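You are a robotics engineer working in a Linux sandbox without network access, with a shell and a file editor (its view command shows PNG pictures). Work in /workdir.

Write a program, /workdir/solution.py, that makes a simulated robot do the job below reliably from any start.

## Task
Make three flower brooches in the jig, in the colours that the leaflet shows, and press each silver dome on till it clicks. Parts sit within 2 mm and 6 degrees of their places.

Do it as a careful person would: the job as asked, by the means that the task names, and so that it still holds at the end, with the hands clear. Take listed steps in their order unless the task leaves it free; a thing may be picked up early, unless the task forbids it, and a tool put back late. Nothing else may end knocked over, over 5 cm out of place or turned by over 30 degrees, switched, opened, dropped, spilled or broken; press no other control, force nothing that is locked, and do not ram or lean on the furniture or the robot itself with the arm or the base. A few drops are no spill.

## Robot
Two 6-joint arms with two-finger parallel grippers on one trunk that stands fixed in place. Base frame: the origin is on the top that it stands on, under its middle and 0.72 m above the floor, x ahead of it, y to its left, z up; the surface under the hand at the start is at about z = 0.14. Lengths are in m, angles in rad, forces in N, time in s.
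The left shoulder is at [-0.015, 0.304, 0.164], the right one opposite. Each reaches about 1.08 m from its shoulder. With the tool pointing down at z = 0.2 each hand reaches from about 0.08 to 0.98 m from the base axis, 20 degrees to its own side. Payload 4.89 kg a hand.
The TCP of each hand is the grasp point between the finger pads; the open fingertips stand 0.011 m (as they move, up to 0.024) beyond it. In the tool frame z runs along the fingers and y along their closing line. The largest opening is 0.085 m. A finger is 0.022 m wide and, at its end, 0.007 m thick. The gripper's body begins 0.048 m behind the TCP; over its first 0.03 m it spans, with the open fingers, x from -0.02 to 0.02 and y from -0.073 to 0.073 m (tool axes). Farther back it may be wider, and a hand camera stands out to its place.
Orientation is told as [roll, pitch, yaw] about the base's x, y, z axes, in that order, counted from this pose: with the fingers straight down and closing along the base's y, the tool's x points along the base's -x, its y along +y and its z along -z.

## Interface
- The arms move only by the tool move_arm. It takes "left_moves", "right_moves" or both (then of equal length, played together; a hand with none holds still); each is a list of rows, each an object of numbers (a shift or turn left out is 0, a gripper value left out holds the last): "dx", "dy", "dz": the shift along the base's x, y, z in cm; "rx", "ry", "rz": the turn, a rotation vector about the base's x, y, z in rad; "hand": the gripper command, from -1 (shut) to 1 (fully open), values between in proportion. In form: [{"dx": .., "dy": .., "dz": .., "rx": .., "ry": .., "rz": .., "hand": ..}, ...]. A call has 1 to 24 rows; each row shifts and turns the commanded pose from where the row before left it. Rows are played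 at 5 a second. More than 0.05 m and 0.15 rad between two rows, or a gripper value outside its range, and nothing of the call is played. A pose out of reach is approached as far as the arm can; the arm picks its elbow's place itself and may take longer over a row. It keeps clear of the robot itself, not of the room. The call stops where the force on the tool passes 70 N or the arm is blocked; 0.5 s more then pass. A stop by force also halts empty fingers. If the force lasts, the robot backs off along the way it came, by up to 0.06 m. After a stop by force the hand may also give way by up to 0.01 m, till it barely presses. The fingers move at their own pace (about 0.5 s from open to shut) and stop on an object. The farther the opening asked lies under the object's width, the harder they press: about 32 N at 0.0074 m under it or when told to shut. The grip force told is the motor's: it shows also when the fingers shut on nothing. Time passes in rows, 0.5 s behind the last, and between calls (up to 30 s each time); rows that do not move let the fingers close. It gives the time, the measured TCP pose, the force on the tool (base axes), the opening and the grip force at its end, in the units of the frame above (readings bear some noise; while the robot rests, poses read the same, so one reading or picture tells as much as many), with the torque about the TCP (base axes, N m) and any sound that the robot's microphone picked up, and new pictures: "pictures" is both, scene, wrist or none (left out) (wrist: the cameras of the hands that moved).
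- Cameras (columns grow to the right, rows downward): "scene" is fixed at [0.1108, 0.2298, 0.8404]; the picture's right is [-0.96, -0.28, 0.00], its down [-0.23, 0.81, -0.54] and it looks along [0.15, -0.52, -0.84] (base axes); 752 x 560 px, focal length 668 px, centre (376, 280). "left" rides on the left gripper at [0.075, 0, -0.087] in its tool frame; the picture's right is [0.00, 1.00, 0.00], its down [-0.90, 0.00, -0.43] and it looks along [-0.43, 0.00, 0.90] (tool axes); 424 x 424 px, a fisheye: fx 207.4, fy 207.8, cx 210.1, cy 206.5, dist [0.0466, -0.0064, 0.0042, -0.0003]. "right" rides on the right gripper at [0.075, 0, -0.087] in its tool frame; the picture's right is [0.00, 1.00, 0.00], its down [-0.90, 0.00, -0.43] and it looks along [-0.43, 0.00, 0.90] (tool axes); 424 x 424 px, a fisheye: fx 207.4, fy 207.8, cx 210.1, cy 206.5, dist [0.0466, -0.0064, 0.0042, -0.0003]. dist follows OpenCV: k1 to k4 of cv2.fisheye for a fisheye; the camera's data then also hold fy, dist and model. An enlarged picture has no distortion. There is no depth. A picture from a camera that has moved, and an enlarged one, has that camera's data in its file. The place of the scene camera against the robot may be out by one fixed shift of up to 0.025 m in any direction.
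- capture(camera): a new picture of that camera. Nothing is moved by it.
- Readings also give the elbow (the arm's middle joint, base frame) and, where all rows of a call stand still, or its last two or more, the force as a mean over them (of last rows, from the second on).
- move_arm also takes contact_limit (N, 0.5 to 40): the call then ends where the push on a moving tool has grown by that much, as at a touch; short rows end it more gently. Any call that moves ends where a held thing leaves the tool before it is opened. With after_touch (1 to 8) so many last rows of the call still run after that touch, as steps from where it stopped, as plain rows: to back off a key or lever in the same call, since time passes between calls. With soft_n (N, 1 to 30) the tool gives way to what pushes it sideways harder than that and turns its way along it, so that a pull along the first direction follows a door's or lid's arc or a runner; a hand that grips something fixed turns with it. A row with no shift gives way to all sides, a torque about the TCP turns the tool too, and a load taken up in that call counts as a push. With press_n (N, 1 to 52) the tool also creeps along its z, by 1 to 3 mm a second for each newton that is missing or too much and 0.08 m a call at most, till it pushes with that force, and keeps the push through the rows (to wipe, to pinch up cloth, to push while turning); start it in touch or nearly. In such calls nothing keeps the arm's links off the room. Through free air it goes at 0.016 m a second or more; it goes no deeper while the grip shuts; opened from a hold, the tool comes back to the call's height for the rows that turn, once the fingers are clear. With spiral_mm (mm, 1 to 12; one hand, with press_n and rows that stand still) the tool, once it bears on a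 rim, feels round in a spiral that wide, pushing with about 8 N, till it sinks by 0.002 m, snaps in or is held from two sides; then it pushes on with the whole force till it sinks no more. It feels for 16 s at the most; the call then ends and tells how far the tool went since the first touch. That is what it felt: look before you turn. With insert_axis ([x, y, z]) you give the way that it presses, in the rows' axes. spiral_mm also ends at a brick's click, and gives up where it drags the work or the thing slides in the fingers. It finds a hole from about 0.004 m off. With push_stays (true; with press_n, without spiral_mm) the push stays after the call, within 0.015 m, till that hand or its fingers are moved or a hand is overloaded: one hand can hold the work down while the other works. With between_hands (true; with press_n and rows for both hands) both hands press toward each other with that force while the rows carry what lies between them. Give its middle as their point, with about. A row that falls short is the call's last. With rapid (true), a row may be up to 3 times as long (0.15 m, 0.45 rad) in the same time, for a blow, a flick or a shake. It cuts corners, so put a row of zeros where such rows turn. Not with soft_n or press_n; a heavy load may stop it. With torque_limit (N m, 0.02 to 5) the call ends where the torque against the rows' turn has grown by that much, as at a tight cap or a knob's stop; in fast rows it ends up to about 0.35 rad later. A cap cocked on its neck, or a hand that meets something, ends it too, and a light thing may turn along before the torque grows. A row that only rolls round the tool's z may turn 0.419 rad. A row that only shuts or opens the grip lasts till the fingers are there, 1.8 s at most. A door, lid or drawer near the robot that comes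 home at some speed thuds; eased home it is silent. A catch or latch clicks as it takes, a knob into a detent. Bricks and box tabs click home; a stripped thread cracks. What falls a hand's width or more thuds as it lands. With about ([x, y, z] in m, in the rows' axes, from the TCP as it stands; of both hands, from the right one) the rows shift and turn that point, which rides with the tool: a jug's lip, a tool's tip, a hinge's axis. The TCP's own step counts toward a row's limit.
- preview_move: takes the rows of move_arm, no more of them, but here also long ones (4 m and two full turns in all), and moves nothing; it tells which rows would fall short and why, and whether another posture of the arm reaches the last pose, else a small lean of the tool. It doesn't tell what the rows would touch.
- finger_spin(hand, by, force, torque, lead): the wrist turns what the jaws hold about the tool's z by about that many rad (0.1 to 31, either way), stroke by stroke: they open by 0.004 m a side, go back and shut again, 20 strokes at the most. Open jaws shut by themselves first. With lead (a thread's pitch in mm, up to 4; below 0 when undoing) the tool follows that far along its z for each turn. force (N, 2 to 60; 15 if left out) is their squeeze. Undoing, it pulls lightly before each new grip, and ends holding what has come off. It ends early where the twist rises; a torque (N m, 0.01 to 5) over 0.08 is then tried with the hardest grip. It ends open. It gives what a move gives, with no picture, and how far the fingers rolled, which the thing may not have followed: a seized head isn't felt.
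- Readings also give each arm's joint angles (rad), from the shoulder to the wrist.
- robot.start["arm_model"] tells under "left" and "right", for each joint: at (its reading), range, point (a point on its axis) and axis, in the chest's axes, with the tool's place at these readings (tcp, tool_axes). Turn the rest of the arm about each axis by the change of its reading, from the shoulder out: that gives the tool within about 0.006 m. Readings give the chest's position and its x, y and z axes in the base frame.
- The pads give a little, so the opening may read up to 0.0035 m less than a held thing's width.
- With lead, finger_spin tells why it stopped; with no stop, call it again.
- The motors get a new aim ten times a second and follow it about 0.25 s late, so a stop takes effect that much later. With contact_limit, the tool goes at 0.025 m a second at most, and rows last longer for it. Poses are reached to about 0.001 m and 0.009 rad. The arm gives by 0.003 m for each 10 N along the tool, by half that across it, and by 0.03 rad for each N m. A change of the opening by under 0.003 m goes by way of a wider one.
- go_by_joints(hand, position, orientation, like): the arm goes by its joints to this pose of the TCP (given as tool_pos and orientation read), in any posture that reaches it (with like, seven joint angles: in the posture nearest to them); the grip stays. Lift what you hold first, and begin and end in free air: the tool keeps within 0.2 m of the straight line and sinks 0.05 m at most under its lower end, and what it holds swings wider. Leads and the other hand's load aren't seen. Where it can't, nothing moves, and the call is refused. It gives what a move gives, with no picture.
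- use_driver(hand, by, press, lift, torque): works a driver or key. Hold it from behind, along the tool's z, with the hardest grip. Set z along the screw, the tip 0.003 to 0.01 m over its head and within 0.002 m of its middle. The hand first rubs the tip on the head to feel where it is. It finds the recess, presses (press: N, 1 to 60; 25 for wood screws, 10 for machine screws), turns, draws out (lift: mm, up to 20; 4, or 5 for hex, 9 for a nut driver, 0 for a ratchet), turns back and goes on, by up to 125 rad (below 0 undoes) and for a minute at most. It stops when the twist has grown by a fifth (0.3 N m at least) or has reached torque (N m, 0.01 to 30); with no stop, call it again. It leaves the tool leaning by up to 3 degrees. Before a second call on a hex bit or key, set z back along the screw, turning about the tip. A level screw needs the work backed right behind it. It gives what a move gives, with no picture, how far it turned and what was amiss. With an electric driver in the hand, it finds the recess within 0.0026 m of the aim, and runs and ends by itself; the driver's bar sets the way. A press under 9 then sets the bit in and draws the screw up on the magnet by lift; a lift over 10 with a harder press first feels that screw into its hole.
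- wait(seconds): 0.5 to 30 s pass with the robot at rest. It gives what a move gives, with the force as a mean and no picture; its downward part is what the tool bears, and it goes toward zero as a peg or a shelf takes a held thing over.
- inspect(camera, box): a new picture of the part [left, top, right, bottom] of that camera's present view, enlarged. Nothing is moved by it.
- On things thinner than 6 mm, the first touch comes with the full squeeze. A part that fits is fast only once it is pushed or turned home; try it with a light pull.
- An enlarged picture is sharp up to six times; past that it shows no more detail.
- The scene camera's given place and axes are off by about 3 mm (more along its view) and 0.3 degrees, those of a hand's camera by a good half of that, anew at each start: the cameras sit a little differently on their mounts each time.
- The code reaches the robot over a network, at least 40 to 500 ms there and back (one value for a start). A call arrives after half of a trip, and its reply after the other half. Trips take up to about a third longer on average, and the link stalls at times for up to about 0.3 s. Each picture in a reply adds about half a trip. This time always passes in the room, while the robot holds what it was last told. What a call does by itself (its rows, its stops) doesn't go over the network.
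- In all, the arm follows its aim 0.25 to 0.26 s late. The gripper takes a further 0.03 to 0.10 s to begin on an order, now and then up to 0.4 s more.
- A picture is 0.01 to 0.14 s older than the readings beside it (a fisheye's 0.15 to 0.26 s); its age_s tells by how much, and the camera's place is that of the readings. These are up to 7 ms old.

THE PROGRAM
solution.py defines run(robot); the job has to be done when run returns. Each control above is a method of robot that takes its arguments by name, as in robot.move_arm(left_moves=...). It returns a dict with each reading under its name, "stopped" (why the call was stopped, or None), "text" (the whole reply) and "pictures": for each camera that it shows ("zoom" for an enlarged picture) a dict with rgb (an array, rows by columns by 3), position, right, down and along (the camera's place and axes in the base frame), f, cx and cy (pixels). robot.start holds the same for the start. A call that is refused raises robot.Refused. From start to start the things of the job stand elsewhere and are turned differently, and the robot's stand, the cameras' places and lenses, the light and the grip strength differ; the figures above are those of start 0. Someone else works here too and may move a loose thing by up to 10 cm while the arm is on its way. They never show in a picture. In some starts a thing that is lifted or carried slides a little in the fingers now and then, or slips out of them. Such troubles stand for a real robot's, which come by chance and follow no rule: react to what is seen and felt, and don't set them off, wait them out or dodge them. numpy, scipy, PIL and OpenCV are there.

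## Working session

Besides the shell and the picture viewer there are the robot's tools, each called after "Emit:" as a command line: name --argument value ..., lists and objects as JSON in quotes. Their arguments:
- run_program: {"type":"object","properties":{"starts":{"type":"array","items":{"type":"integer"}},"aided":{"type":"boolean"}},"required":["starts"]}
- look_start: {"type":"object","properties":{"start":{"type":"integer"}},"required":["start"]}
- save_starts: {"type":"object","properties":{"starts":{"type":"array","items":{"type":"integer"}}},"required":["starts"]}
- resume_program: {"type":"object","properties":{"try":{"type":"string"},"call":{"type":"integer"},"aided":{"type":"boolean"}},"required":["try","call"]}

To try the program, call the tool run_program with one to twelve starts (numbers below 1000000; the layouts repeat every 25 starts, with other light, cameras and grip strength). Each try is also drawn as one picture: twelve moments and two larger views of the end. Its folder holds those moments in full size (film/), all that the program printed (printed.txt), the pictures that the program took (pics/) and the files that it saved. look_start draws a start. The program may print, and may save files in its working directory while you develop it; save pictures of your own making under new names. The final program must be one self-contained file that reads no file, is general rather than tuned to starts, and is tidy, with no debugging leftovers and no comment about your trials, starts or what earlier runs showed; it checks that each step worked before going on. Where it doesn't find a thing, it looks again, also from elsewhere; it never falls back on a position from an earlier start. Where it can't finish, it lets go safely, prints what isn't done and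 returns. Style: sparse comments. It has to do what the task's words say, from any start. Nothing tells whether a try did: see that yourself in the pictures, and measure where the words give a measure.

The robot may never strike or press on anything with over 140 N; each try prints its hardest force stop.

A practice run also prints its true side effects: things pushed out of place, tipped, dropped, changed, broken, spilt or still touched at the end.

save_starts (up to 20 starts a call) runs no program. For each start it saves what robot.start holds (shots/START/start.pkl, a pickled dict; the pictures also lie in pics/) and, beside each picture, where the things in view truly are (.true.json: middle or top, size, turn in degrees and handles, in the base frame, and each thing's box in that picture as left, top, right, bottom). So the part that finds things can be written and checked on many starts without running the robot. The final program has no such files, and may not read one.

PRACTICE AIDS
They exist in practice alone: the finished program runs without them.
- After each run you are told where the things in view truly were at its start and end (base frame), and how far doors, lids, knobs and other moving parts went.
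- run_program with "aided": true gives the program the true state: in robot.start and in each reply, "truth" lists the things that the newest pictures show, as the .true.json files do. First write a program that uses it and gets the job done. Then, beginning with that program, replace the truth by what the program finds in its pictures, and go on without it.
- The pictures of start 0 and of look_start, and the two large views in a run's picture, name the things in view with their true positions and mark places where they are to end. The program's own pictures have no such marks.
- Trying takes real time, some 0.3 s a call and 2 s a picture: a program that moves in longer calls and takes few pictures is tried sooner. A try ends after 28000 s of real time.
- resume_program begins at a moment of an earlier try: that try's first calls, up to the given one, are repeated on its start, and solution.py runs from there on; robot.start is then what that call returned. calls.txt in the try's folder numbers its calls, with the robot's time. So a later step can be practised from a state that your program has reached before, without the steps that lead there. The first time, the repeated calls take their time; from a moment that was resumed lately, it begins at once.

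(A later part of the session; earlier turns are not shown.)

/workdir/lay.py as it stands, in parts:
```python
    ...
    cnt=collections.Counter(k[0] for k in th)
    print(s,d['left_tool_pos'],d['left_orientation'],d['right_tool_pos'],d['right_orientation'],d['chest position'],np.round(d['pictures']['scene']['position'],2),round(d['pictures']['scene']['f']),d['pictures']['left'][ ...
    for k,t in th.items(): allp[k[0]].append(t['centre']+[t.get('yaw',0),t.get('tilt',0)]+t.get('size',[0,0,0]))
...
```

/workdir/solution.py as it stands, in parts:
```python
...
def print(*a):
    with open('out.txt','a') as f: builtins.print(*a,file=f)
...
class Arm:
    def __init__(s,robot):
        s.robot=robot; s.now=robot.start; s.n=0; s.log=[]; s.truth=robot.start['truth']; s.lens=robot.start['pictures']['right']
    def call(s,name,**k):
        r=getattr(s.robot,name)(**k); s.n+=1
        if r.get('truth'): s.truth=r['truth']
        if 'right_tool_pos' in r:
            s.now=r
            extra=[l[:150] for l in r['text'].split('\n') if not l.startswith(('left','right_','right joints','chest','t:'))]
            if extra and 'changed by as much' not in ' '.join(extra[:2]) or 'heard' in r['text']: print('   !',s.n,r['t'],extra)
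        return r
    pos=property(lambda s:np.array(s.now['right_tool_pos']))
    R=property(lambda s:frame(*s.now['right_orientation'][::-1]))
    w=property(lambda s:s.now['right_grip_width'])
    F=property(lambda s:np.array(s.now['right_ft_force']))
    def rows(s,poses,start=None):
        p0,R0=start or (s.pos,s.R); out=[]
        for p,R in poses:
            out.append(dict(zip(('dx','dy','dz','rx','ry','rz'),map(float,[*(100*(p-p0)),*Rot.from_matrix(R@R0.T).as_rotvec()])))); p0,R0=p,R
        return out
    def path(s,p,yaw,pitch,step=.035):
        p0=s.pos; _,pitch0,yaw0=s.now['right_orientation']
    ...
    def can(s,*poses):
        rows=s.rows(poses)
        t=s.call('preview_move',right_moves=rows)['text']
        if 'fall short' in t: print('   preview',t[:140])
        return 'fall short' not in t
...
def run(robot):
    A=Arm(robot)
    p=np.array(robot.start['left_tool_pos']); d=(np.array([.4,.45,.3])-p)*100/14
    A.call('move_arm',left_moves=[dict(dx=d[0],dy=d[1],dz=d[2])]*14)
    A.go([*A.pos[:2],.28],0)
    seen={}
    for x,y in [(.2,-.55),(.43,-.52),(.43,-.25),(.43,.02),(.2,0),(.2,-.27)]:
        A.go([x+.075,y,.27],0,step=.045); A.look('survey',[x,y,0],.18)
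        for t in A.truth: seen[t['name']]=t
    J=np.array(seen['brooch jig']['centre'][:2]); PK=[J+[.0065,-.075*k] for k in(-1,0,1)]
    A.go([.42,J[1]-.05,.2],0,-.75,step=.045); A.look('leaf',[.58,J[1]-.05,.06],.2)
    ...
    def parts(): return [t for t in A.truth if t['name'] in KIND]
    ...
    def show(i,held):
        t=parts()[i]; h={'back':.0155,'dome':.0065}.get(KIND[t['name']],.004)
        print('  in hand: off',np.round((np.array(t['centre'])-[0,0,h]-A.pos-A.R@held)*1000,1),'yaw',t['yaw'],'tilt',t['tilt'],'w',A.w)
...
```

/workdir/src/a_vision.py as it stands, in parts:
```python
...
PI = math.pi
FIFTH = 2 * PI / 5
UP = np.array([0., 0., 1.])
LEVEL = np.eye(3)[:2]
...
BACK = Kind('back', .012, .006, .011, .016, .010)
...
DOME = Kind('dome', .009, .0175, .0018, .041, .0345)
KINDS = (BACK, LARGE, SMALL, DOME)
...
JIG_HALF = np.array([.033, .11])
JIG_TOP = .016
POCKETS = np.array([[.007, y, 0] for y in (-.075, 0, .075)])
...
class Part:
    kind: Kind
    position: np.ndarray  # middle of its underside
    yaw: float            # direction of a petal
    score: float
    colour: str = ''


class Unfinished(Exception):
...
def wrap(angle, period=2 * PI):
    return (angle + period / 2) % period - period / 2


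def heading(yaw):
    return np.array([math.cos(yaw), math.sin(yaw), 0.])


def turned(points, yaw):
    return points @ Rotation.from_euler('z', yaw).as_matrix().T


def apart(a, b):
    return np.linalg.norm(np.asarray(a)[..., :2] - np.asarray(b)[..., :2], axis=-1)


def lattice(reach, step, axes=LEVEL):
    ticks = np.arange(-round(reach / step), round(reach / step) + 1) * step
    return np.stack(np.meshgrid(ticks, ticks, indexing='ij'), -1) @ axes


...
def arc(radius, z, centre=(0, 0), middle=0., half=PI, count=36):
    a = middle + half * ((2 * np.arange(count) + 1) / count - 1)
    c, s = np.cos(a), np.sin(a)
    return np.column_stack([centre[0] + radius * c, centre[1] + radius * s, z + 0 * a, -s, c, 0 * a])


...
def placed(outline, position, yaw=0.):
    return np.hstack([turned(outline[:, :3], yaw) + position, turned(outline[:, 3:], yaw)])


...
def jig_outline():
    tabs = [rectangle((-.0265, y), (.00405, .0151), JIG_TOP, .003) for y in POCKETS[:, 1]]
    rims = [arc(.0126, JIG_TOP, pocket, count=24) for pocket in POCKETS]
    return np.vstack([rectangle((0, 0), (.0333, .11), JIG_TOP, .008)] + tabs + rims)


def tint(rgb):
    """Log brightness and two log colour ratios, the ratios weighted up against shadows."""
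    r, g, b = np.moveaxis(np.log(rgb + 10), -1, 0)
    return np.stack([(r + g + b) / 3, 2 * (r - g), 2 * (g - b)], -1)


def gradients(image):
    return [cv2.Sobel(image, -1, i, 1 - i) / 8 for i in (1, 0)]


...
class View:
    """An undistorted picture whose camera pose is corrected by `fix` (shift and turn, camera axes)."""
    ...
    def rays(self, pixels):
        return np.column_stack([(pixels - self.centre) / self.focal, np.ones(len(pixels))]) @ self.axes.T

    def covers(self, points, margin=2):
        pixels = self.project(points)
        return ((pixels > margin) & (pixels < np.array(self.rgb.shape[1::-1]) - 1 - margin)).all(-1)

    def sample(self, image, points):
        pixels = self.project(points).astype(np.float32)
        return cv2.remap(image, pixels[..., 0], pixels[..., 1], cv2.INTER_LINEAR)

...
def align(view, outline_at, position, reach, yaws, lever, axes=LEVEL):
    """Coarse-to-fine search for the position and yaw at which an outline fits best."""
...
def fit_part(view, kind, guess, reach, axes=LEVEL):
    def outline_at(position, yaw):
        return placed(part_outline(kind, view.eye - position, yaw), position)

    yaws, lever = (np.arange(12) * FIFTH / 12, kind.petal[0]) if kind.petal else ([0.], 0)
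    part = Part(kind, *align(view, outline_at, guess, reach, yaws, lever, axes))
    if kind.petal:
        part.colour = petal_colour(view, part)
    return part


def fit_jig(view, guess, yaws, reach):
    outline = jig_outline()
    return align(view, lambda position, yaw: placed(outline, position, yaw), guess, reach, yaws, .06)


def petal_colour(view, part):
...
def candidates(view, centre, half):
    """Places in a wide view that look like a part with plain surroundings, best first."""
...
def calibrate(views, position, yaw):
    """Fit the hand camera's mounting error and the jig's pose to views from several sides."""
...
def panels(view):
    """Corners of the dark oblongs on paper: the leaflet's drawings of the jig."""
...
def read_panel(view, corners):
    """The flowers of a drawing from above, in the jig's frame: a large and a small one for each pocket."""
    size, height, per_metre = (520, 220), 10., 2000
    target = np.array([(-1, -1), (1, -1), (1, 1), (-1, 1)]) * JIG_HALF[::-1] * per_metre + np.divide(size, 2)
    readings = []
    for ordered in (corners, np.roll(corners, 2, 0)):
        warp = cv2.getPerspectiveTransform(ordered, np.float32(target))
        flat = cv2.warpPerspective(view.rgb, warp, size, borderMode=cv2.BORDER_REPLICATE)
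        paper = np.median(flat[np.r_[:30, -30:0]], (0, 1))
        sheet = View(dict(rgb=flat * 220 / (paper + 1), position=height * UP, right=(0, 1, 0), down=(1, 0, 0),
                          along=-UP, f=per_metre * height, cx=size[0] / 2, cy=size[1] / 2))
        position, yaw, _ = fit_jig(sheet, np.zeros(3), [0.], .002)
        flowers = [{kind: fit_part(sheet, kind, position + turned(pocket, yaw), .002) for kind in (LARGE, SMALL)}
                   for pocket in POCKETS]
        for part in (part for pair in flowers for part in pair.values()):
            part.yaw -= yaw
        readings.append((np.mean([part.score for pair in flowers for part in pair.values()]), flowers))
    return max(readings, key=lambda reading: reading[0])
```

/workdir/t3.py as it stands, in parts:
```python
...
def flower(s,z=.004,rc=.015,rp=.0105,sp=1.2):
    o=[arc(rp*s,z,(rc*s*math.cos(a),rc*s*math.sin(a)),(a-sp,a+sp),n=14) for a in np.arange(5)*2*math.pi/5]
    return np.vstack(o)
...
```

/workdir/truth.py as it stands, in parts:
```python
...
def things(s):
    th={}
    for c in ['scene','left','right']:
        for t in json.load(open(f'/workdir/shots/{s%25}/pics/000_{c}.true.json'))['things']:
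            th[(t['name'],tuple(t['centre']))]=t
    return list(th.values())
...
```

```bash
cd /workdir && cat > src/b_job.py <<'E'


DOWN = np.diag([-1., 1., -1.])
UPRIGHT_REACH = .268      # nearer to its base than this, the arm has to lean the hand
CARRY = .055              # clears the posts and domes in the jig
CELL = .002
MAP = lattice(.6, CELL) + [.3, -.25, 0]
TILES = ((.43, -.25), (.43, .02), (.2, 0), (.2, -.27), (.2, -.55), (.43, -.52))
MORE_TILES = ((.3, -.4), (.32, -.65), (.5, -.4), (.5, -.12), (.32, .1), (.08, -.1), (.3, -.14))


class Lost(Exception):
    """The part is no longer between the fingers."""


def frame(yaw, pitch=0., roll=0.):
    return Rotation.from_euler('xyz', [roll, pitch, yaw]).as_matrix() @ DOWN


def tip_length(opening):
    """How far the fingertips stand beyond the TCP; they swing on arcs."""
    return math.sqrt(.05715 ** 2 - (opening / 2 - .006) ** 2) - .033


def cell_of(points):
    index = np.round((np.asarray(points)[..., :2] - MAP[0, 0, :2]) / CELL).astype(int)
    return tuple(np.moveaxis(np.clip(index, 0, len(MAP) - 1), -1, 0))


@dataclass
class Grasp:
    position: np.ndarray
    yaw: float
    pitch: float
    width: float

    def raised(self, height):
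        """A leaning hand rises outward, where it has room."""
        return self.position + height * (UP + .85 * math.tan(self.pitch) * heading(self.yaw))


@dataclass
class Hold:
    part: Part
    grasp: Grasp
    offset: np.ndarray    # of the part, in the tool's frame
    turn: float           # of the part against the tool
    width: float


def grasp_on(part, yaw, pitch=0., inset=0.):
    """An upright hand takes a flower along a petal, a leaning one across the two widest petals."""
    kind, ahead, side = part.kind, heading(yaw), heading(yaw + PI / 2)
    centre, width = part.position + kind.tips * UP + inset * ahead, kind.width
    if kind.petal:
        petals = np.array([kind.petal[0] * heading(part.yaw + i * FIFTH) for i in range(5)])
        left, right = petals[np.argmax(petals @ side)], petals[np.argmin(petals @ side)]
        width = (left - right) @ side + 2 * kind.petal[1]
        centre = centre + ((left + right) / 2 if pitch else side * ((left + right) @ side) / 2)
    lowest_corner = [-.011 if pitch else 0, 0, tip_length(width)]
    return Grasp(centre - frame(yaw, pitch) @ lowest_corner, yaw, pitch, width)


class Arm:
    def __init__(self, robot):
        self.robot, self.reply = robot, robot.start
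        chest = np.array(robot.start['chest axes']).T
        first_joint = robot.start['chest position'] + chest @ robot.start['arm_model']['right']['point'][0]
        self.base = first_joint * [1, 1, 0]
        self.lens = robot.start['pictures']['right']
        self.mount = self.axes.T @ (self.lens['position'] - self.position)
        self.mount_axes = self.axes.T @ np.array([self.lens[name] for name in ('right', 'down', 'along')]).T
        self.fix = np.zeros(6)
        self.hold = None
        self.clicked = False

    @property
    def position(self):
        return np.array(self.reply['right_tool_pos'])

    @property
    def yaw(self):
        return self.reply['right_orientation'][2]

    @property
    def pitch(self):
        return self.reply['right_orientation'][1]

    @property
    def axes(self):
        return frame(*self.reply['right_orientation'][::-1])

    @property
    def opening(self):
        return self.reply['right_grip_width']

    @property
    def load(self):
        """Where the underside of the held part is."""
        return self.position + self.axes @ self.hold.offset

    def bearing(self, point):
        return math.atan2(point[1] - self.base[1], point[0] - self.base[0])

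    def play(self, **arguments):
        """Play rows and tell whether they were stopped short."""
        self.reply = self.robot.move_arm(**arguments)
        self.clicked |= 'snap' in self.reply['text']
        if self.hold and self.opening < self.hold.width - .003:
            self.hold = None
            raise Lost
        return self.reply['stopped']

    def park_left(self):
        shift = 100 * (np.array([.4, .45, .32]) - self.reply['left_tool_pos'])
        count = math.ceil(np.linalg.norm(shift) / 4)
        self.play(left_moves=[dict(zip(('dx', 'dy', 'dz'), (shift / count).tolist()))] * count)

    def rows(self, poses):
        rows, (position, axes) = [], (self.position, self.axes)
        for next_position, next_axes in poses:
            change = [*(100 * (next_position - position)), *Rotation.from_matrix(next_axes @ axes.T).as_rotvec()]
            rows.append(dict(zip(('dx', 'dy', 'dz', 'rx', 'ry', 'rz'), map(float, change))))
            position, axes = next_position, next_axes
        return rows

    def path(self, goal, yaw, pitch, step):
        """A straight line, bent round the arm's base and turning within the wrist's range."""
        ends = [[*point, self.bearing(point) + wrap(turn - self.bearing(point) + .4) - .4, lean,
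                 min(apart(point, self.base), .3)]
                for point, turn, lean in ((self.position, self.yaw, self.pitch), (goal, yaw, pitch))]
        way = np.linspace(*ends, 100)
        outward = (way[:, :3] - self.base) * [1, 1, 0]
        way[:, :3] += outward * np.maximum(way[:, 5] / np.linalg.norm(outward, axis=1) - 1, 0)[:, None]
        change = np.diff(way, axis=0)
        effort = np.maximum(np.linalg.norm(change[:, :3], axis=1) / step, np.hypot(*change[:, 3:5].T) / .125)
        effort = np.append(0, np.cumsum(effort + 1e-9))
        marks = np.linspace(0, effort[-1], math.ceil(effort[-1]) + 1)[1:]
        way = np.column_stack([np.interp(marks, effort, column) for column in way.T])
        return [(row[:3], frame(*row[3:5])) for row in way]

    def go(self, goal, yaw=None, pitch=0., step=.04, **limits):
        """Move the TCP; False if it met something on the way."""
        yaw = self.yaw if yaw is None else yaw
        for _ in range(8):
            rows = self.rows(self.path(np.array(goal, float), yaw, pitch, step))
            stopped = self.play(right_moves=rows[:24], **limits)
            if stopped and 'left the tool' not in stopped:
                return False
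            if not stopped and len(rows) <= 24:
                break
        return True

    def settle(self, goal, yaw, pitch=0., within=.0005, **limits):
        for _ in range(5):
            if apart(goal, self.position) < within and abs(goal[2] - self.position[2]) < .0007:
                break
            if not self.go(goal, yaw, pitch, **limits):
                return False
        return True

    def shift(self, height, step=.02, **limits):
        """Move straight up or down; False if it met something."""
        count = max(1, math.ceil(abs(height) / step))
        return not any(self.play(right_moves=[dict(dz=100 * height / count)] * min(24, count - i), **limits)
                       for i in range(0, count, 24))

    def rise(self, height):
        if self.position[2] < height - .005:
            here = Grasp(self.position, self.yaw, self.pitch if self.pitch > .1 else 0., 0.)
            self.go(here.raised(height - self.position[2]), here.yaw, here.pitch, step=.02)

    def grip(self, opening):
        self.play(right_moves=[dict(hand=float(np.clip(opening / .0425 - 1, -1, 1)))])

    def let_go(self, gap=.008):
        self.hold = None
        self.grip(self.opening + gap)

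    def reaches(self, grasp):
        poses = [(grasp.raised(height), frame(grasp.yaw, grasp.pitch)) for height in (.06, .04, .02, .01, 0)]
        way = self.path(poses[0][0], grasp.yaw, grasp.pitch, .2)
        rows = self.rows(way[-2::-3][::-1] + poses)
        return 'fall short' not in self.robot.preview_move(right_moves=rows)['text']

    def look_at(self, points):
        """An enlarged picture of the part of the fisheye's view that holds these points."""
        local = (points - self.position - self.axes @ self.mount) @ self.axes @ self.mount_axes
        off_axis = np.hypot(local[:, 0], local[:, 1]) + 1e-9
        angle = np.arctan2(off_axis, local[:, 2])
        radius = angle * np.polyval([*self.lens['dist'][::-1], 1], angle ** 2)
        pixels = self.lens['f'] * local[:, :2] * (radius / off_axis)[:, None] + [self.lens['cx'], self.lens['cy']]
        size = np.array(self.lens['rgb'].shape[1::-1])
        low = np.clip(pixels.min(0), 0, size - 24)
        high = np.clip(pixels.max(0), low + 24, size)
        reply = self.robot.inspect(camera='right', box=[int(v) for v in (*low, *high)])
        return View(reply['pictures']['zoom'], self.fix)

    def look(self, centre, radius):
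        return self.look_at(arc(radius, 0, count=16)[:, :3] + centre)


class Bench:
    """What the hand camera has shown of the table, the jig and the loose parts."""

    def __init__(self, arm):
        self.arm = arm
        self.parts = []
        self.table = np.zeros(MAP.shape[:2], bool)
        self.blue = np.zeros(MAP.shape[:2], bool)
        self.jig, self.jig_yaw = None, 0.

    def pocket(self, index):
        return self.jig + turned(POCKETS[index], self.jig_yaw)

    def from_jig(self, points):
        local = turned(points - self.jig, -self.jig_yaw)[..., :2]
        return np.linalg.norm(np.maximum(np.abs(local) - JIG_HALF, 0), axis=-1)

    def survey(self, tiles, height=.27):
        for x, y in tiles:
            self.scan(np.array([x, y, 0]), height)

    def scan(self, centre, height):
        """Look down on a patch of the table and enlarge whatever might be a part."""
        arm = self.arm
        arm.rise(.14)
        stand = centre + [.075, 0, height]
        stand += heading(arm.bearing(stand)) * max(0, (.19 if height > .25 else .25) - apart(stand, arm.base))
        arm.go(stand, 0.)
        half = .5 * (height + .09)
        view = arm.look(centre, half)
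        plain = self.map_table(view)
        for guess in candidates(view, centre, half + .02):
            if self.jig is not None and self.from_jig(guess) < .002:
                guess = guess + (view.eye - guess) * JIG_TOP / view.eye[2]
                if min(apart(guess, self.pocket(i)) for i in range(3)) < .012:
                    continue
            elif plain[cell_of(guess + arc(.036, 0)[:, :3])].mean() < .3:
                continue
            if all(apart(guess, part.position) > part.kind.radius + .004 for part in self.parts):
                self.identify(guess, half / 3)

    def map_table(self, view):
        """Add the wide plain areas that join up with the known table."""
        colours = view.sample(tint(cv2.GaussianBlur(view.rgb, (0, 0), 1.3)), MAP)
        steepness = np.sqrt(sum((g * g).sum(2) for g in gradients(colours)))
        plain = (steepness < .044) & view.covers(MAP)
        labels, count = ndimage.label(ndimage.binary_erosion(plain, iterations=2))
        shared = np.bincount(labels[self.table if self.table.any() else plain], minlength=count + 1)
        shared[0] = 0
        joined = shared > (400 if self.table.any() else shared.max() - 1)
        self.table |= ndimage.binary_dilation(joined[labels], iterations=2)
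        top = tint(view.sample(view.rgb, MAP + JIG_TOP * UP))
        self.blue |= (top[..., 2] < -.25) & (top[..., 1] < 0) & view.covers(MAP + JIG_TOP * UP)
        return plain

    def identify(self, guess, radius):
        view = self.arm.look(guess + .008 * UP, radius)
        part = max((fit_part(view, kind, guess, .006) for kind in KINDS), key=lambda p: p.score)
        if part.score > .5:
            self.parts.append(part)
            self.table |= apart(MAP, part.position) < part.kind.radius + .012

    def forget(self, part):
        self.parts = [other for other in self.parts if other is not part]

    def find_jig(self):
        """Find the jig as a blue oblong, and use it to calibrate the hand camera."""
        arm = self.arm
        blue = ndimage.binary_opening(self.blue, iterations=2).astype(np.uint8)
        boxes = [cv2.minAreaRect(c) for c in cv2.findContours(blue, cv2.RETR_EXTERNAL, cv2.CHAIN_APPROX_NONE)[0]]
        boxes = [(math.dist(np.sort(box[1]) * CELL, 2 * JIG_HALF), box) for box in boxes]
        for misfit, ((column, row), sides, angle) in sorted(boxes)[:3]:
            centre = MAP[round(row), round(column)]
            if misfit > .08 or centre[0] > .5:
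                continue
            yaw = -math.radians(angle) + (PI / 2 if sides[0] < sides[1] else 0)
            arm.go(centre + [.04, 0, .15], 0.)
            views = [arm.look(centre + JIG_TOP * UP, .125)]
            position, yaw, score = fit_jig(views[0], centre, yaw + np.add.outer([0, PI], np.arange(-5, 6) * .015).ravel(), .016)
            if score < .45:
                continue
            for turn, height in ((1.3, .1), (2.4, .12), (-1.3, .1), (0, .075)):
                arm.go(position + .04 * heading(turn) + height * UP, turn)
                views.append(arm.look(position + JIG_TOP * UP, .115))
            fix, position, yaw, score = calibrate(views, position, yaw)
            if score > .55:
                arm.fix, self.jig, self.jig_yaw = fix, position, yaw
                self.table |= (self.from_jig(MAP) < .014) | (apart(MAP, arm.base) < .11)
                self.parts = [part for part in self.parts if self.from_jig(part.position) > 0]
                return True
        return False

    def room(self, points, ignore=None):
        """Distance from points to the nearest low thing, and to the nearest unknown one (may be tall)."""
        tall = (self.open_space[cell_of(points)])
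        low = [apart(points, part.position) - part.kind.radius for part in self.parts if part is not ignore]
        return np.min(low + [tall, self.from_jig(points)], 0), tall

    def measure_space(self):
        table = ndimage.binary_closing(self.table, iterations=2)
        self.open_space = CELL * (ndimage.distance_transform_edt(table) - ndimage.distance_transform_edt(~table))

    def crowding(self, grasp, part):
        """A cost for how near the fingers and the hand come to other things."""
        axes, reach = frame(grasp.yaw, grasp.pitch), grasp.width / 2 + .02
        fingers = [(x, s * reach, tip_length(grasp.width)) for x in (-.011, 0, .011) for s in (-1, 1)]
        hand = [(0, s * y, z) for y, z in ((.07, -.06), (.045, -.12)) for s in (-1, 1)] + [(.095, 0, -.087)]
        low, _ = self.room(grasp.position + np.array(fingers) @ axes.T, part)
        _, tall = self.room(grasp.position + np.array(hand) @ axes.T, part)
        return 150 * max(0, .01 - low.min()) * (part.position[2] == 0) + 40 * max(0, .012 - tall.min())

    def grasps(self, part):
        """Ways to take a part, best first: upright where the arm reaches, else leaning in."""
        self.measure_space()
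        distance, bearing = apart(part.position, self.arm.base), self.arm.bearing(part.position)
        options = []
        for pitch in np.radians([0, 15, 25, 35, 45, 52]):
            yaws = bearing + np.radians(np.arange(-90, 91, 15))
            if part.kind.petal:
                yaws = part.yaw + (0 if pitch else PI / 2) + np.arange(10) * FIFTH / 2
            insets = (-.003, .004, .01) if pitch and part.kind is BACK else (0.,)
            for yaw in yaws:
                swing = wrap(yaw - bearing - (.3 if pitch else 0))
                wrist = abs(distance + .245 * math.sin(pitch) * np.exp(1j * swing))
                if wrist < UPRIGHT_REACH or abs(swing) > (.7 if pitch else 1.7):
                    continue
                for inset in insets:
                    grasp = grasp_on(part, yaw, pitch, inset)
                    cost = 3 * pitch + .3 * abs(swing) + 40 * (inset - insets[0]) + self.crowding(grasp, part)
                    options.append((cost, yaw, pitch, inset))
        return [option[1:] for option in sorted(options)]

    def free_spots(self, near):
        """Bare places where an upright hand can take a part, nearest first."""
        self.measure_space()
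        spots = MAP[::5, ::5].reshape(-1, 3)
        low, tall = self.room(spots)
        cost = apart(spots, near) + 10 * np.maximum(.07 - low, 0) + 4 * np.maximum(.12 - tall, 0)
        usable = (low > .04) & (np.abs(apart(spots, self.arm.base) - .39) < .1)
        return spots[usable][np.argsort(cost[usable])]


class Job:
    def __init__(self, robot):
        self.arm = Arm(robot)
        self.bench = Bench(self.arm)
        self.design = None
        self.layers = [0, 0, 0]

    def prepare(self):
        self.arm.park_left()
        self.arm.rise(.28)
        self.bench.survey(TILES)
        if not self.bench.find_jig():
            self.bench.survey(MORE_TILES)
            if not self.bench.find_jig():
                raise Unfinished('the jig was not found')
        self.design = self.read_leaflet()

    def read_leaflet(self):
        arm = self.arm
        for ahead, aside in ((.42, -.05), (.44, -.16), (.42, .08), (.38, -.3), (.38, .22)):
            arm.go([ahead, self.bench.jig[1] + aside, .2], 0., -.75)
            wide = arm.look(arm.position + [.16, 0, -.14], .2)
            for corners in panels(wide):
                middle = corners.mean(0)
                around = middle + .7 * np.ptp(corners, axis=0).max() * arc(1, 0)[:, :2]
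                close = arm.look_at(wide.eye + .3 * wide.rays(around))
                for score, flowers in (read_panel(close, c) for c in panels(close)):
                    if score > .6 and len({part.colour for pair in flowers for part in pair.values()}) == 6:
                        return flowers
        raise Unfinished('the leaflet could not be read')

    def wanted(self, kind, index):
        """Colour and yaw that the leaflet shows for a flower."""
        shown = self.design[index].get(kind)
        return (shown.colour, shown.yaw + self.bench.jig_yaw) if shown else ('', 0.)

    def locate(self, kind, index):
        colour = self.wanted(kind, index)[0]
        for tile in (*TILES, *MORE_TILES, None):
            known = [part for part in self.bench.parts if part.kind is kind and part.colour == colour]
            if known:
                return min(known, key=lambda part: apart(part.position, self.bench.pocket(index)))
            if tile:
                self.bench.survey([tile])
        raise Unfinished(f'no {colour} {kind.name} was found'.replace('  ', ' '))

    def search_round(self, place):
        self.arm.grip(.06)
        self.bench.scan(place * [1, 1, 0], .2)

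    def pick_up(self, part):
        """Take a part after a close look; False if it has to be tried again."""
        arm, bench = self.arm, self.bench
        way = next((way for way in bench.grasps(part)[:30] if arm.reaches(grasp_on(part, *way))), None)
        if way is None:
            bench.forget(part)
            return False
        grasp = grasp_on(part, *way)
        arm.grip(grasp.width + .016)
        arm.go(grasp.raised(.06), grasp.yaw, grasp.pitch)
        seen = fit_part(arm.look(part.position, .045), part.kind, part.position, .012)
        if seen.score < .48:
            bench.forget(part)
            self.search_round(part.position)
            return False
        turn = wrap(seen.yaw - part.yaw, FIFTH)
        changed = apart(seen.position, part.position) > .007 or abs(turn) > .1 or seen.colour != part.colour
        part.position, part.yaw, part.colour = seen.position, seen.yaw, seen.colour
        if changed:
            return False
        grasp = grasp_on(part, way[0] + turn, *way[1:])
        if not self.seize(part, grasp):
            arm.go(grasp.raised(.06), grasp.yaw, grasp.pitch, step=.02)
            return False
        bench.forget(part)
        arm.go(grasp.raised(CARRY - part.position[2]), grasp.yaw, grasp.pitch, step=.02)
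        return True

    def seize(self, part, grasp):
        """Lower the open fingers round a part, shut them and see how it lies between them."""
        arm, pose = self.arm, (grasp.yaw, grasp.pitch)
        arm.go(grasp.raised(.03), *pose)
        if not arm.go(grasp.raised(.003), *pose, step=.004, contact_limit=6):
            return False
        arm.settle(grasp.position, *pose, within=.0009, contact_limit=6)
        arm.grip(grasp.width - .009)
        if abs(arm.opening - grasp.width) > .003:
            arm.grip(grasp.width + .016)
            return False
        seen = fit_part(arm.look(part.position + .008 * UP, part.kind.radius + .016), part.kind, part.position, .003)
        if seen.score < .5:
            seen = part
        offset = arm.axes.T @ (seen.position - arm.position)
        if not part.kind.petal:
            offset[1] = 0
        arm.hold = Hold(part, grasp, offset, seen.yaw - arm.yaw, arm.opening)
        return True

    def set_down(self):
        """Put the held part on a bare place, where an upright hand can take it."""
        arm, hold = self.arm, self.arm.hold
        spot = self.bench.free_spots(arm.load)[0]
        yaw, pitch = arm.bearing(spot) + (.3 if hold.grasp.pitch else 0), hold.grasp.pitch
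        goal = spot - frame(yaw, pitch) @ hold.offset
        arm.go(goal + CARRY * UP, yaw, pitch, step=.03)
        arm.go(goal + .012 * UP, yaw, pitch, step=.006, contact_limit=4)
        arm.shift(goal[2] - .003 - arm.position[2], step=.0015, contact_limit=3)
        hold.part.position, hold.part.yaw = arm.load * [1, 1, 0], arm.yaw + hold.turn
        self.bench.parts.append(hold.part)
        arm.let_go(.012)
        arm.rise(goal[2] + .06)

    def sight_jig(self, view):
        position, yaw, score = fit_jig(view, self.bench.jig, [self.bench.jig_yaw], .003)
        return position - self.bench.jig if score > .4 else np.zeros(3)

    def track(self, view):
        """Allow for a part that has slid down in the fingers."""
        arm, hold = self.arm, self.arm.hold
        seen = fit_part(view, hold.part.kind, arm.load - .001 * UP, .005, np.array([arm.axes[:, 1], UP]))
        if seen.score > (.28 if hold.part.kind is BACK else .42):
            hold.offset, hold.turn = arm.axes.T @ (seen.position - arm.position), seen.yaw - arm.yaw

    def fit(self, index):
        """Lower the held part into its pocket or onto its post; False if it would not go."""
        arm, hold, kind = self.arm, self.arm.hold, self.arm.hold.part.kind
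        target, square = self.bench.pocket(index), wrap(self.bench.jig_yaw, PI)

        def pose(height):
            yaw = square + (wrap(self.wanted(kind, index)[1] - hold.turn - square, FIFTH) if kind.petal else 0)
            return target + height * UP - frame(yaw) @ hold.offset, yaw

        arm.go(*pose(CARRY), step=.03)
        arm.go(*pose(kind.entry + .009))
        view = arm.look(arm.load - .012 * heading(arm.yaw), .05)
        target = target + self.sight_jig(view)
        self.track(view)
        arm.settle(*pose(kind.entry + .003), contact_limit=4)
        arm.clicked = False
        if not arm.shift(kind.entry - .004 - arm.load[2], step=.0015, contact_limit=4):
            if arm.load[2] > kind.entry - .003:
                arm.play(right_moves=[{}] * 2, press_n=6, spiral_mm=3)
        arm.shift(kind.seat - .004 - arm.load[2], step=.0015, contact_limit=15 if kind is DOME else 4)
        if kind is DOME and not arm.clicked:
            arm.shift(-.005, step=.001, contact_limit=15)
        if arm.load[2] > kind.seat + .0025 or (kind is DOME and not arm.clicked):
            arm.rise(pose(CARRY)[0][2])
            return False
        arm.shift(kind.seat - arm.load[2] + .0003)
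        arm.let_go()
        return True

    def examine(self, index):
        """Look at a pocket from above; the view and the pocket's middle in it."""
        arm, pocket, square = self.arm, self.bench.pocket(index), wrap(self.bench.jig_yaw, PI)
        arm.rise(.09)
        arm.go(pocket + .03 * heading(square) + .1 * UP, square)
        view = arm.look(pocket + .025 * UP, .045)
        return view, pocket + self.sight_jig(view)

    def straighten(self, part, error):
        arm = self.arm
        yaw = wrap(part.yaw + PI / 2 - error / 2, FIFTH / 2) + error / 2
        grasp = grasp_on(part, yaw)
        arm.grip(grasp.width + .012)
        arm.go(grasp.raised(.04), yaw)
        if self.seize(part, grasp):
            arm.go(part.position - frame(yaw - error) @ arm.hold.offset, yaw - error)
            arm.let_go()

    def sits(self, kind, index):
        """Check a part in its brooch, turning a flower that is askew."""
        colour, yaw = self.wanted(kind, index)
        for _ in range(3):
            view, pocket = self.examine(index)
            part = fit_part(view, kind, pocket + kind.seat * UP, .004)
            if part.score < .45 or apart(part.position, pocket) > .0025 or part.colour != colour:
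                return False
            error = wrap(part.yaw - yaw, FIFTH)
            if abs(error) < math.radians(3.5):
                return True
            self.straighten(part, error)
        return False

    def add(self, kind, index):
        arm = self.arm
        for _ in range(14):
            try:
                if not self.pick_up(self.locate(kind, index)):
                    continue
                if arm.hold.grasp.pitch or not self.fit(index):
                    self.set_down()
                    continue
            except Lost:
                place = arm.position
                arm.let_go(.02)
                if apart(place, self.bench.pocket(index)) > .03 or not self.sits(kind, index):
                    self.search_round(place)
                    continue
            if self.sits(kind, index):
                return
            self.search_round(self.bench.pocket(index))
        raise Unfinished(f'its {kind.name} could not be fitted')

    def assemble(self):
        for layer, kind in enumerate(KINDS):
            for index in range(3):
                if self.layers[index] == layer:
                    try:
                        self.add(kind, index)
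                        self.layers[index] += 1
                    except Unfinished as reason:
                        print(f'Brooch {index + 1} is not done: {reason}.')
        for index in range(3):
            for kind in KINDS[1:self.layers[index]]:
                if not self.sits(kind, index):
                    print(f'Brooch {index + 1} is not done: its {kind.name} does not sit right.')

    def withdraw(self):
        if self.arm.hold:
            self.set_down()
        self.arm.rise(.22)


def run(robot):
    job = Job(robot)
    try:
        job.prepare()
        job.assemble()
    except (Unfinished, Lost, robot.Refused) as reason:
        print(f'The brooches are not done: {reason}.')
    job.withdraw()
E
python - <<'E'
s=open('/workdir/src/a_vision.py').read()
s=s.replace("""    outline = jig_outline()
    return align(""","""    outline = jig_outline()
    if len(yaws) == 1:
        outline = outline[view.covers(placed(outline, guess, yaws[0])[:, :3], 8)]
    return align(""")
s=s.replace("def fit_jig(view, guess, yaws, reach):\n","def fit_jig(view, guess, yaws, reach):\n    \"\"\"With a single yaw, only the position is sought, from the part of the jig that is in view.\"\"\"\n")
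s=s.replace("guess, reach, yaws, .06)","guess, reach, yaws,\n                 .06 if len(yaws) > 1 else 0)")
s=s.replace("fit_jig(sheet, np.zeros(3), [0.], .002)","fit_jig(sheet, np.zeros(3), [-.01, 0., .01], .002)")
open('/workdir/src/a_vision.py','w').write(s)
E
cat > src/dev.py <<'E'


# ---------------- development shim ----------------
import builtins, pickle, time, traceback, sys
_LOG=[]; _J=[None]
def log(*a):
    t=_J[0].arm.reply.get('t',0) if _J[0] else 0
    with open('out.txt','a') as f: builtins.print('%6.1f c%d'%(t,_Proxy.n),*a,file=f)
def mm(x): return np.round(np.asarray(x,float)*1000,1).tolist()
class _Proxy:
    n=0; pics=0
    def __init__(s,r): s._r=r; s.start=r.start; s.Refused=r.Refused
    def __getattr__(s,name):
        def f(**k):
            r=getattr(s._r,name)(**k); _Proxy.n+=1
            if name=='inspect':
                a=_J[0].arm; _Proxy.pics+=1; fr=sys._getframe(2); fr=fr.f_back if fr.f_code.co_name=='look' else fr
                r['pictures']['zoom']['id']=_Proxy.pics-1
                _LOG.append(dict(n=_Proxy.n,tag=fr.f_code.co_name,pos=a.position,ori=a.reply['right_orientation'],w=a.opening,fix=a.fix.copy(),fits=[],truth=r.get('truth')))
            elif name=='preview_move':
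                if 'fall short' in r['text']: log('    preview',r['text'][:100].replace('\n',' '))
            else:
                ex=[l[:260] for l in r['text'].split('\n') if not l.startswith(('left','right_','right joints','chest','t:','head','The '))]
                ex=[l for l in ex if 'changed by as much' not in l]
                if r['stopped'] or 'heard' in r['text'] or 'out of reach' in r['text'] or 'spiral_mm' in k: log('    !',sys._getframe(2).f_code.co_name,mm(r['right_tool_pos']),r['right_ft_force'],r['right_grip_width'],ex)
            return r
        return f
_fit=fit_part
def fit_part(view,kind,guess,reach,axes=LEVEL):
    p=_fit(view,kind,guess,reach,axes); who=sys._getframe(1).f_code.co_name; i=view.picture.get('id')
    if i is not None:
        _LOG[i]['fits'].append((kind.name,np.array(guess),p.position.copy(),p.yaw,p.score,p.colour))
        if who!='<genexpr>': log('  fit',who,'#%d'%i,kind.name,p.colour,'s%.2f'%p.score,'at',mm(p.position),'d',mm(p.position-guess),'yaw %.1f'%math.degrees(wrap(p.yaw+PI/2,FIFTH)) if kind.petal else '')
    return p
def _trace(cls,name,show=lambda s,*a:'',after=lambda s,r:r):
    f=getattr(cls,name)
    def g(s,*a,**k):
        log('>',name,show(s,*a))
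        try: r=f(s,*a,**k)
        except Lost: log('<',name,'LOST',mm(_J[0].arm.position)); raise
        t=after(s,r)
        if t is not None: log('<',name,t)
        pickle.dump(_LOG,open('log.pkl','wb'))
        return r
    setattr(cls,name,g)
_id=Bench.identify
def _identify(s,guess,*a):
    n=len(s.parts); r=_id(s,guess,*a); F=_LOG[-1]['fits']
    log('  id #%d'%(len(_LOG)-1),mm(guess[:2]),[round(f[4],2) for f in F],'->',*([s.parts[-1].kind.name,s.parts[-1].colour] if len(s.parts)>n else [])); return r
Bench.identify=_identify
_sj=Job.sight_jig
def _sight(s,v):
    r=_sj(s,v); log('  jig',mm(r[:2]),'s%.2f'%fit_jig(v,s.bench.jig,[s.bench.jig_yaw],.003)[2]); return r
Job.sight_jig=_sight
_trace(Bench,'scan',lambda s,c,h:(mm(c[:2]),h))
_trace(Bench,'find_jig',after=lambda s,r:(r,mm(s.jig) if r else '',round(s.jig_yaw,4),mm(s.arm.fix),sorted((p.kind.name[0]+p.colour[:1]) for p in s.parts)))
_trace(Job,'read_leaflet',after=lambda s,r:[(p.colour,round(math.degrees(wrap(p.yaw+PI/2,FIFTH)),1),round(p.score,2)) for d in r for p in d.values()])
_trace(Job,'add',lambda s,k,i:'===== %s %d'%(k.name,i))
_trace(Job,'pick_up',lambda s,p:(p.kind.name,p.colour,mm(p.position),'d%.3f'%apart(p.position,s.arm.base)),lambda s,r:None if r else 'FAIL')
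_trace(Job,'seize',lambda s,p,g:(round(math.degrees(g.yaw)),round(math.degrees(g.pitch)),mm(g.position),'crowd %.2f'%s.bench.crowding(g,p)),lambda s,r:(r,mm(s.arm.position),s.arm.opening,mm(s.arm.hold.offset) if r else ''))
_trace(Job,'set_down'); _trace(Job,'straighten',lambda s,p,e:math.degrees(e))
_trace(Job,'fit',after=lambda s,r:None if r else 'FAIL'); _trace(Job,'sits',after=lambda s,r:None if r else 'FAIL')
_lg=Arm.let_go
def _let(s,*a):
    if s.hold: log('  let go at',mm(s.load),s.reply['right_ft_force'])
    _lg(s,*a)
Arm.let_go=_let
_init=Job.__init__
def _i(s,r): _init(s,r); _J[0]=s
Job.__init__=_i
_run=run
def run(robot):
    t0=time.process_time()
    try: _run(_Proxy(robot))
    except Exception: log(traceback.format_exc()); print(traceback.format_exc()[-700:])
    pickle.dump(_LOG,open('log.pkl','wb')); b=_J[0].bench
    cv2.imwrite('map.png',np.dstack([b.blue,b.table,0*b.table]).astype(np.uint8)*200)
    print('calls',_Proxy.n,'pics',_Proxy.pics,'cpu',round(time.process_time()-t0),'layers',_J[0].layers)
E
cat > build.sh <<'E'
#!/bin/bash
cd /workdir
if [ "$1" = clean ]; then cat src/a_vision.py src/b_job.py > solution.py
else cat src/a_vision.py src/b_job.py src/dev.py > solution.py; [ -n "$1" ] && cat "$1" >> solution.py; fi
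python -c "import solution"
E
chmod +x build.sh; printf '\nJob.assemble=lambda s:None\n' > src/only_prep.py; ./build.sh src/only_prep.py
```

```text
(no output)
```

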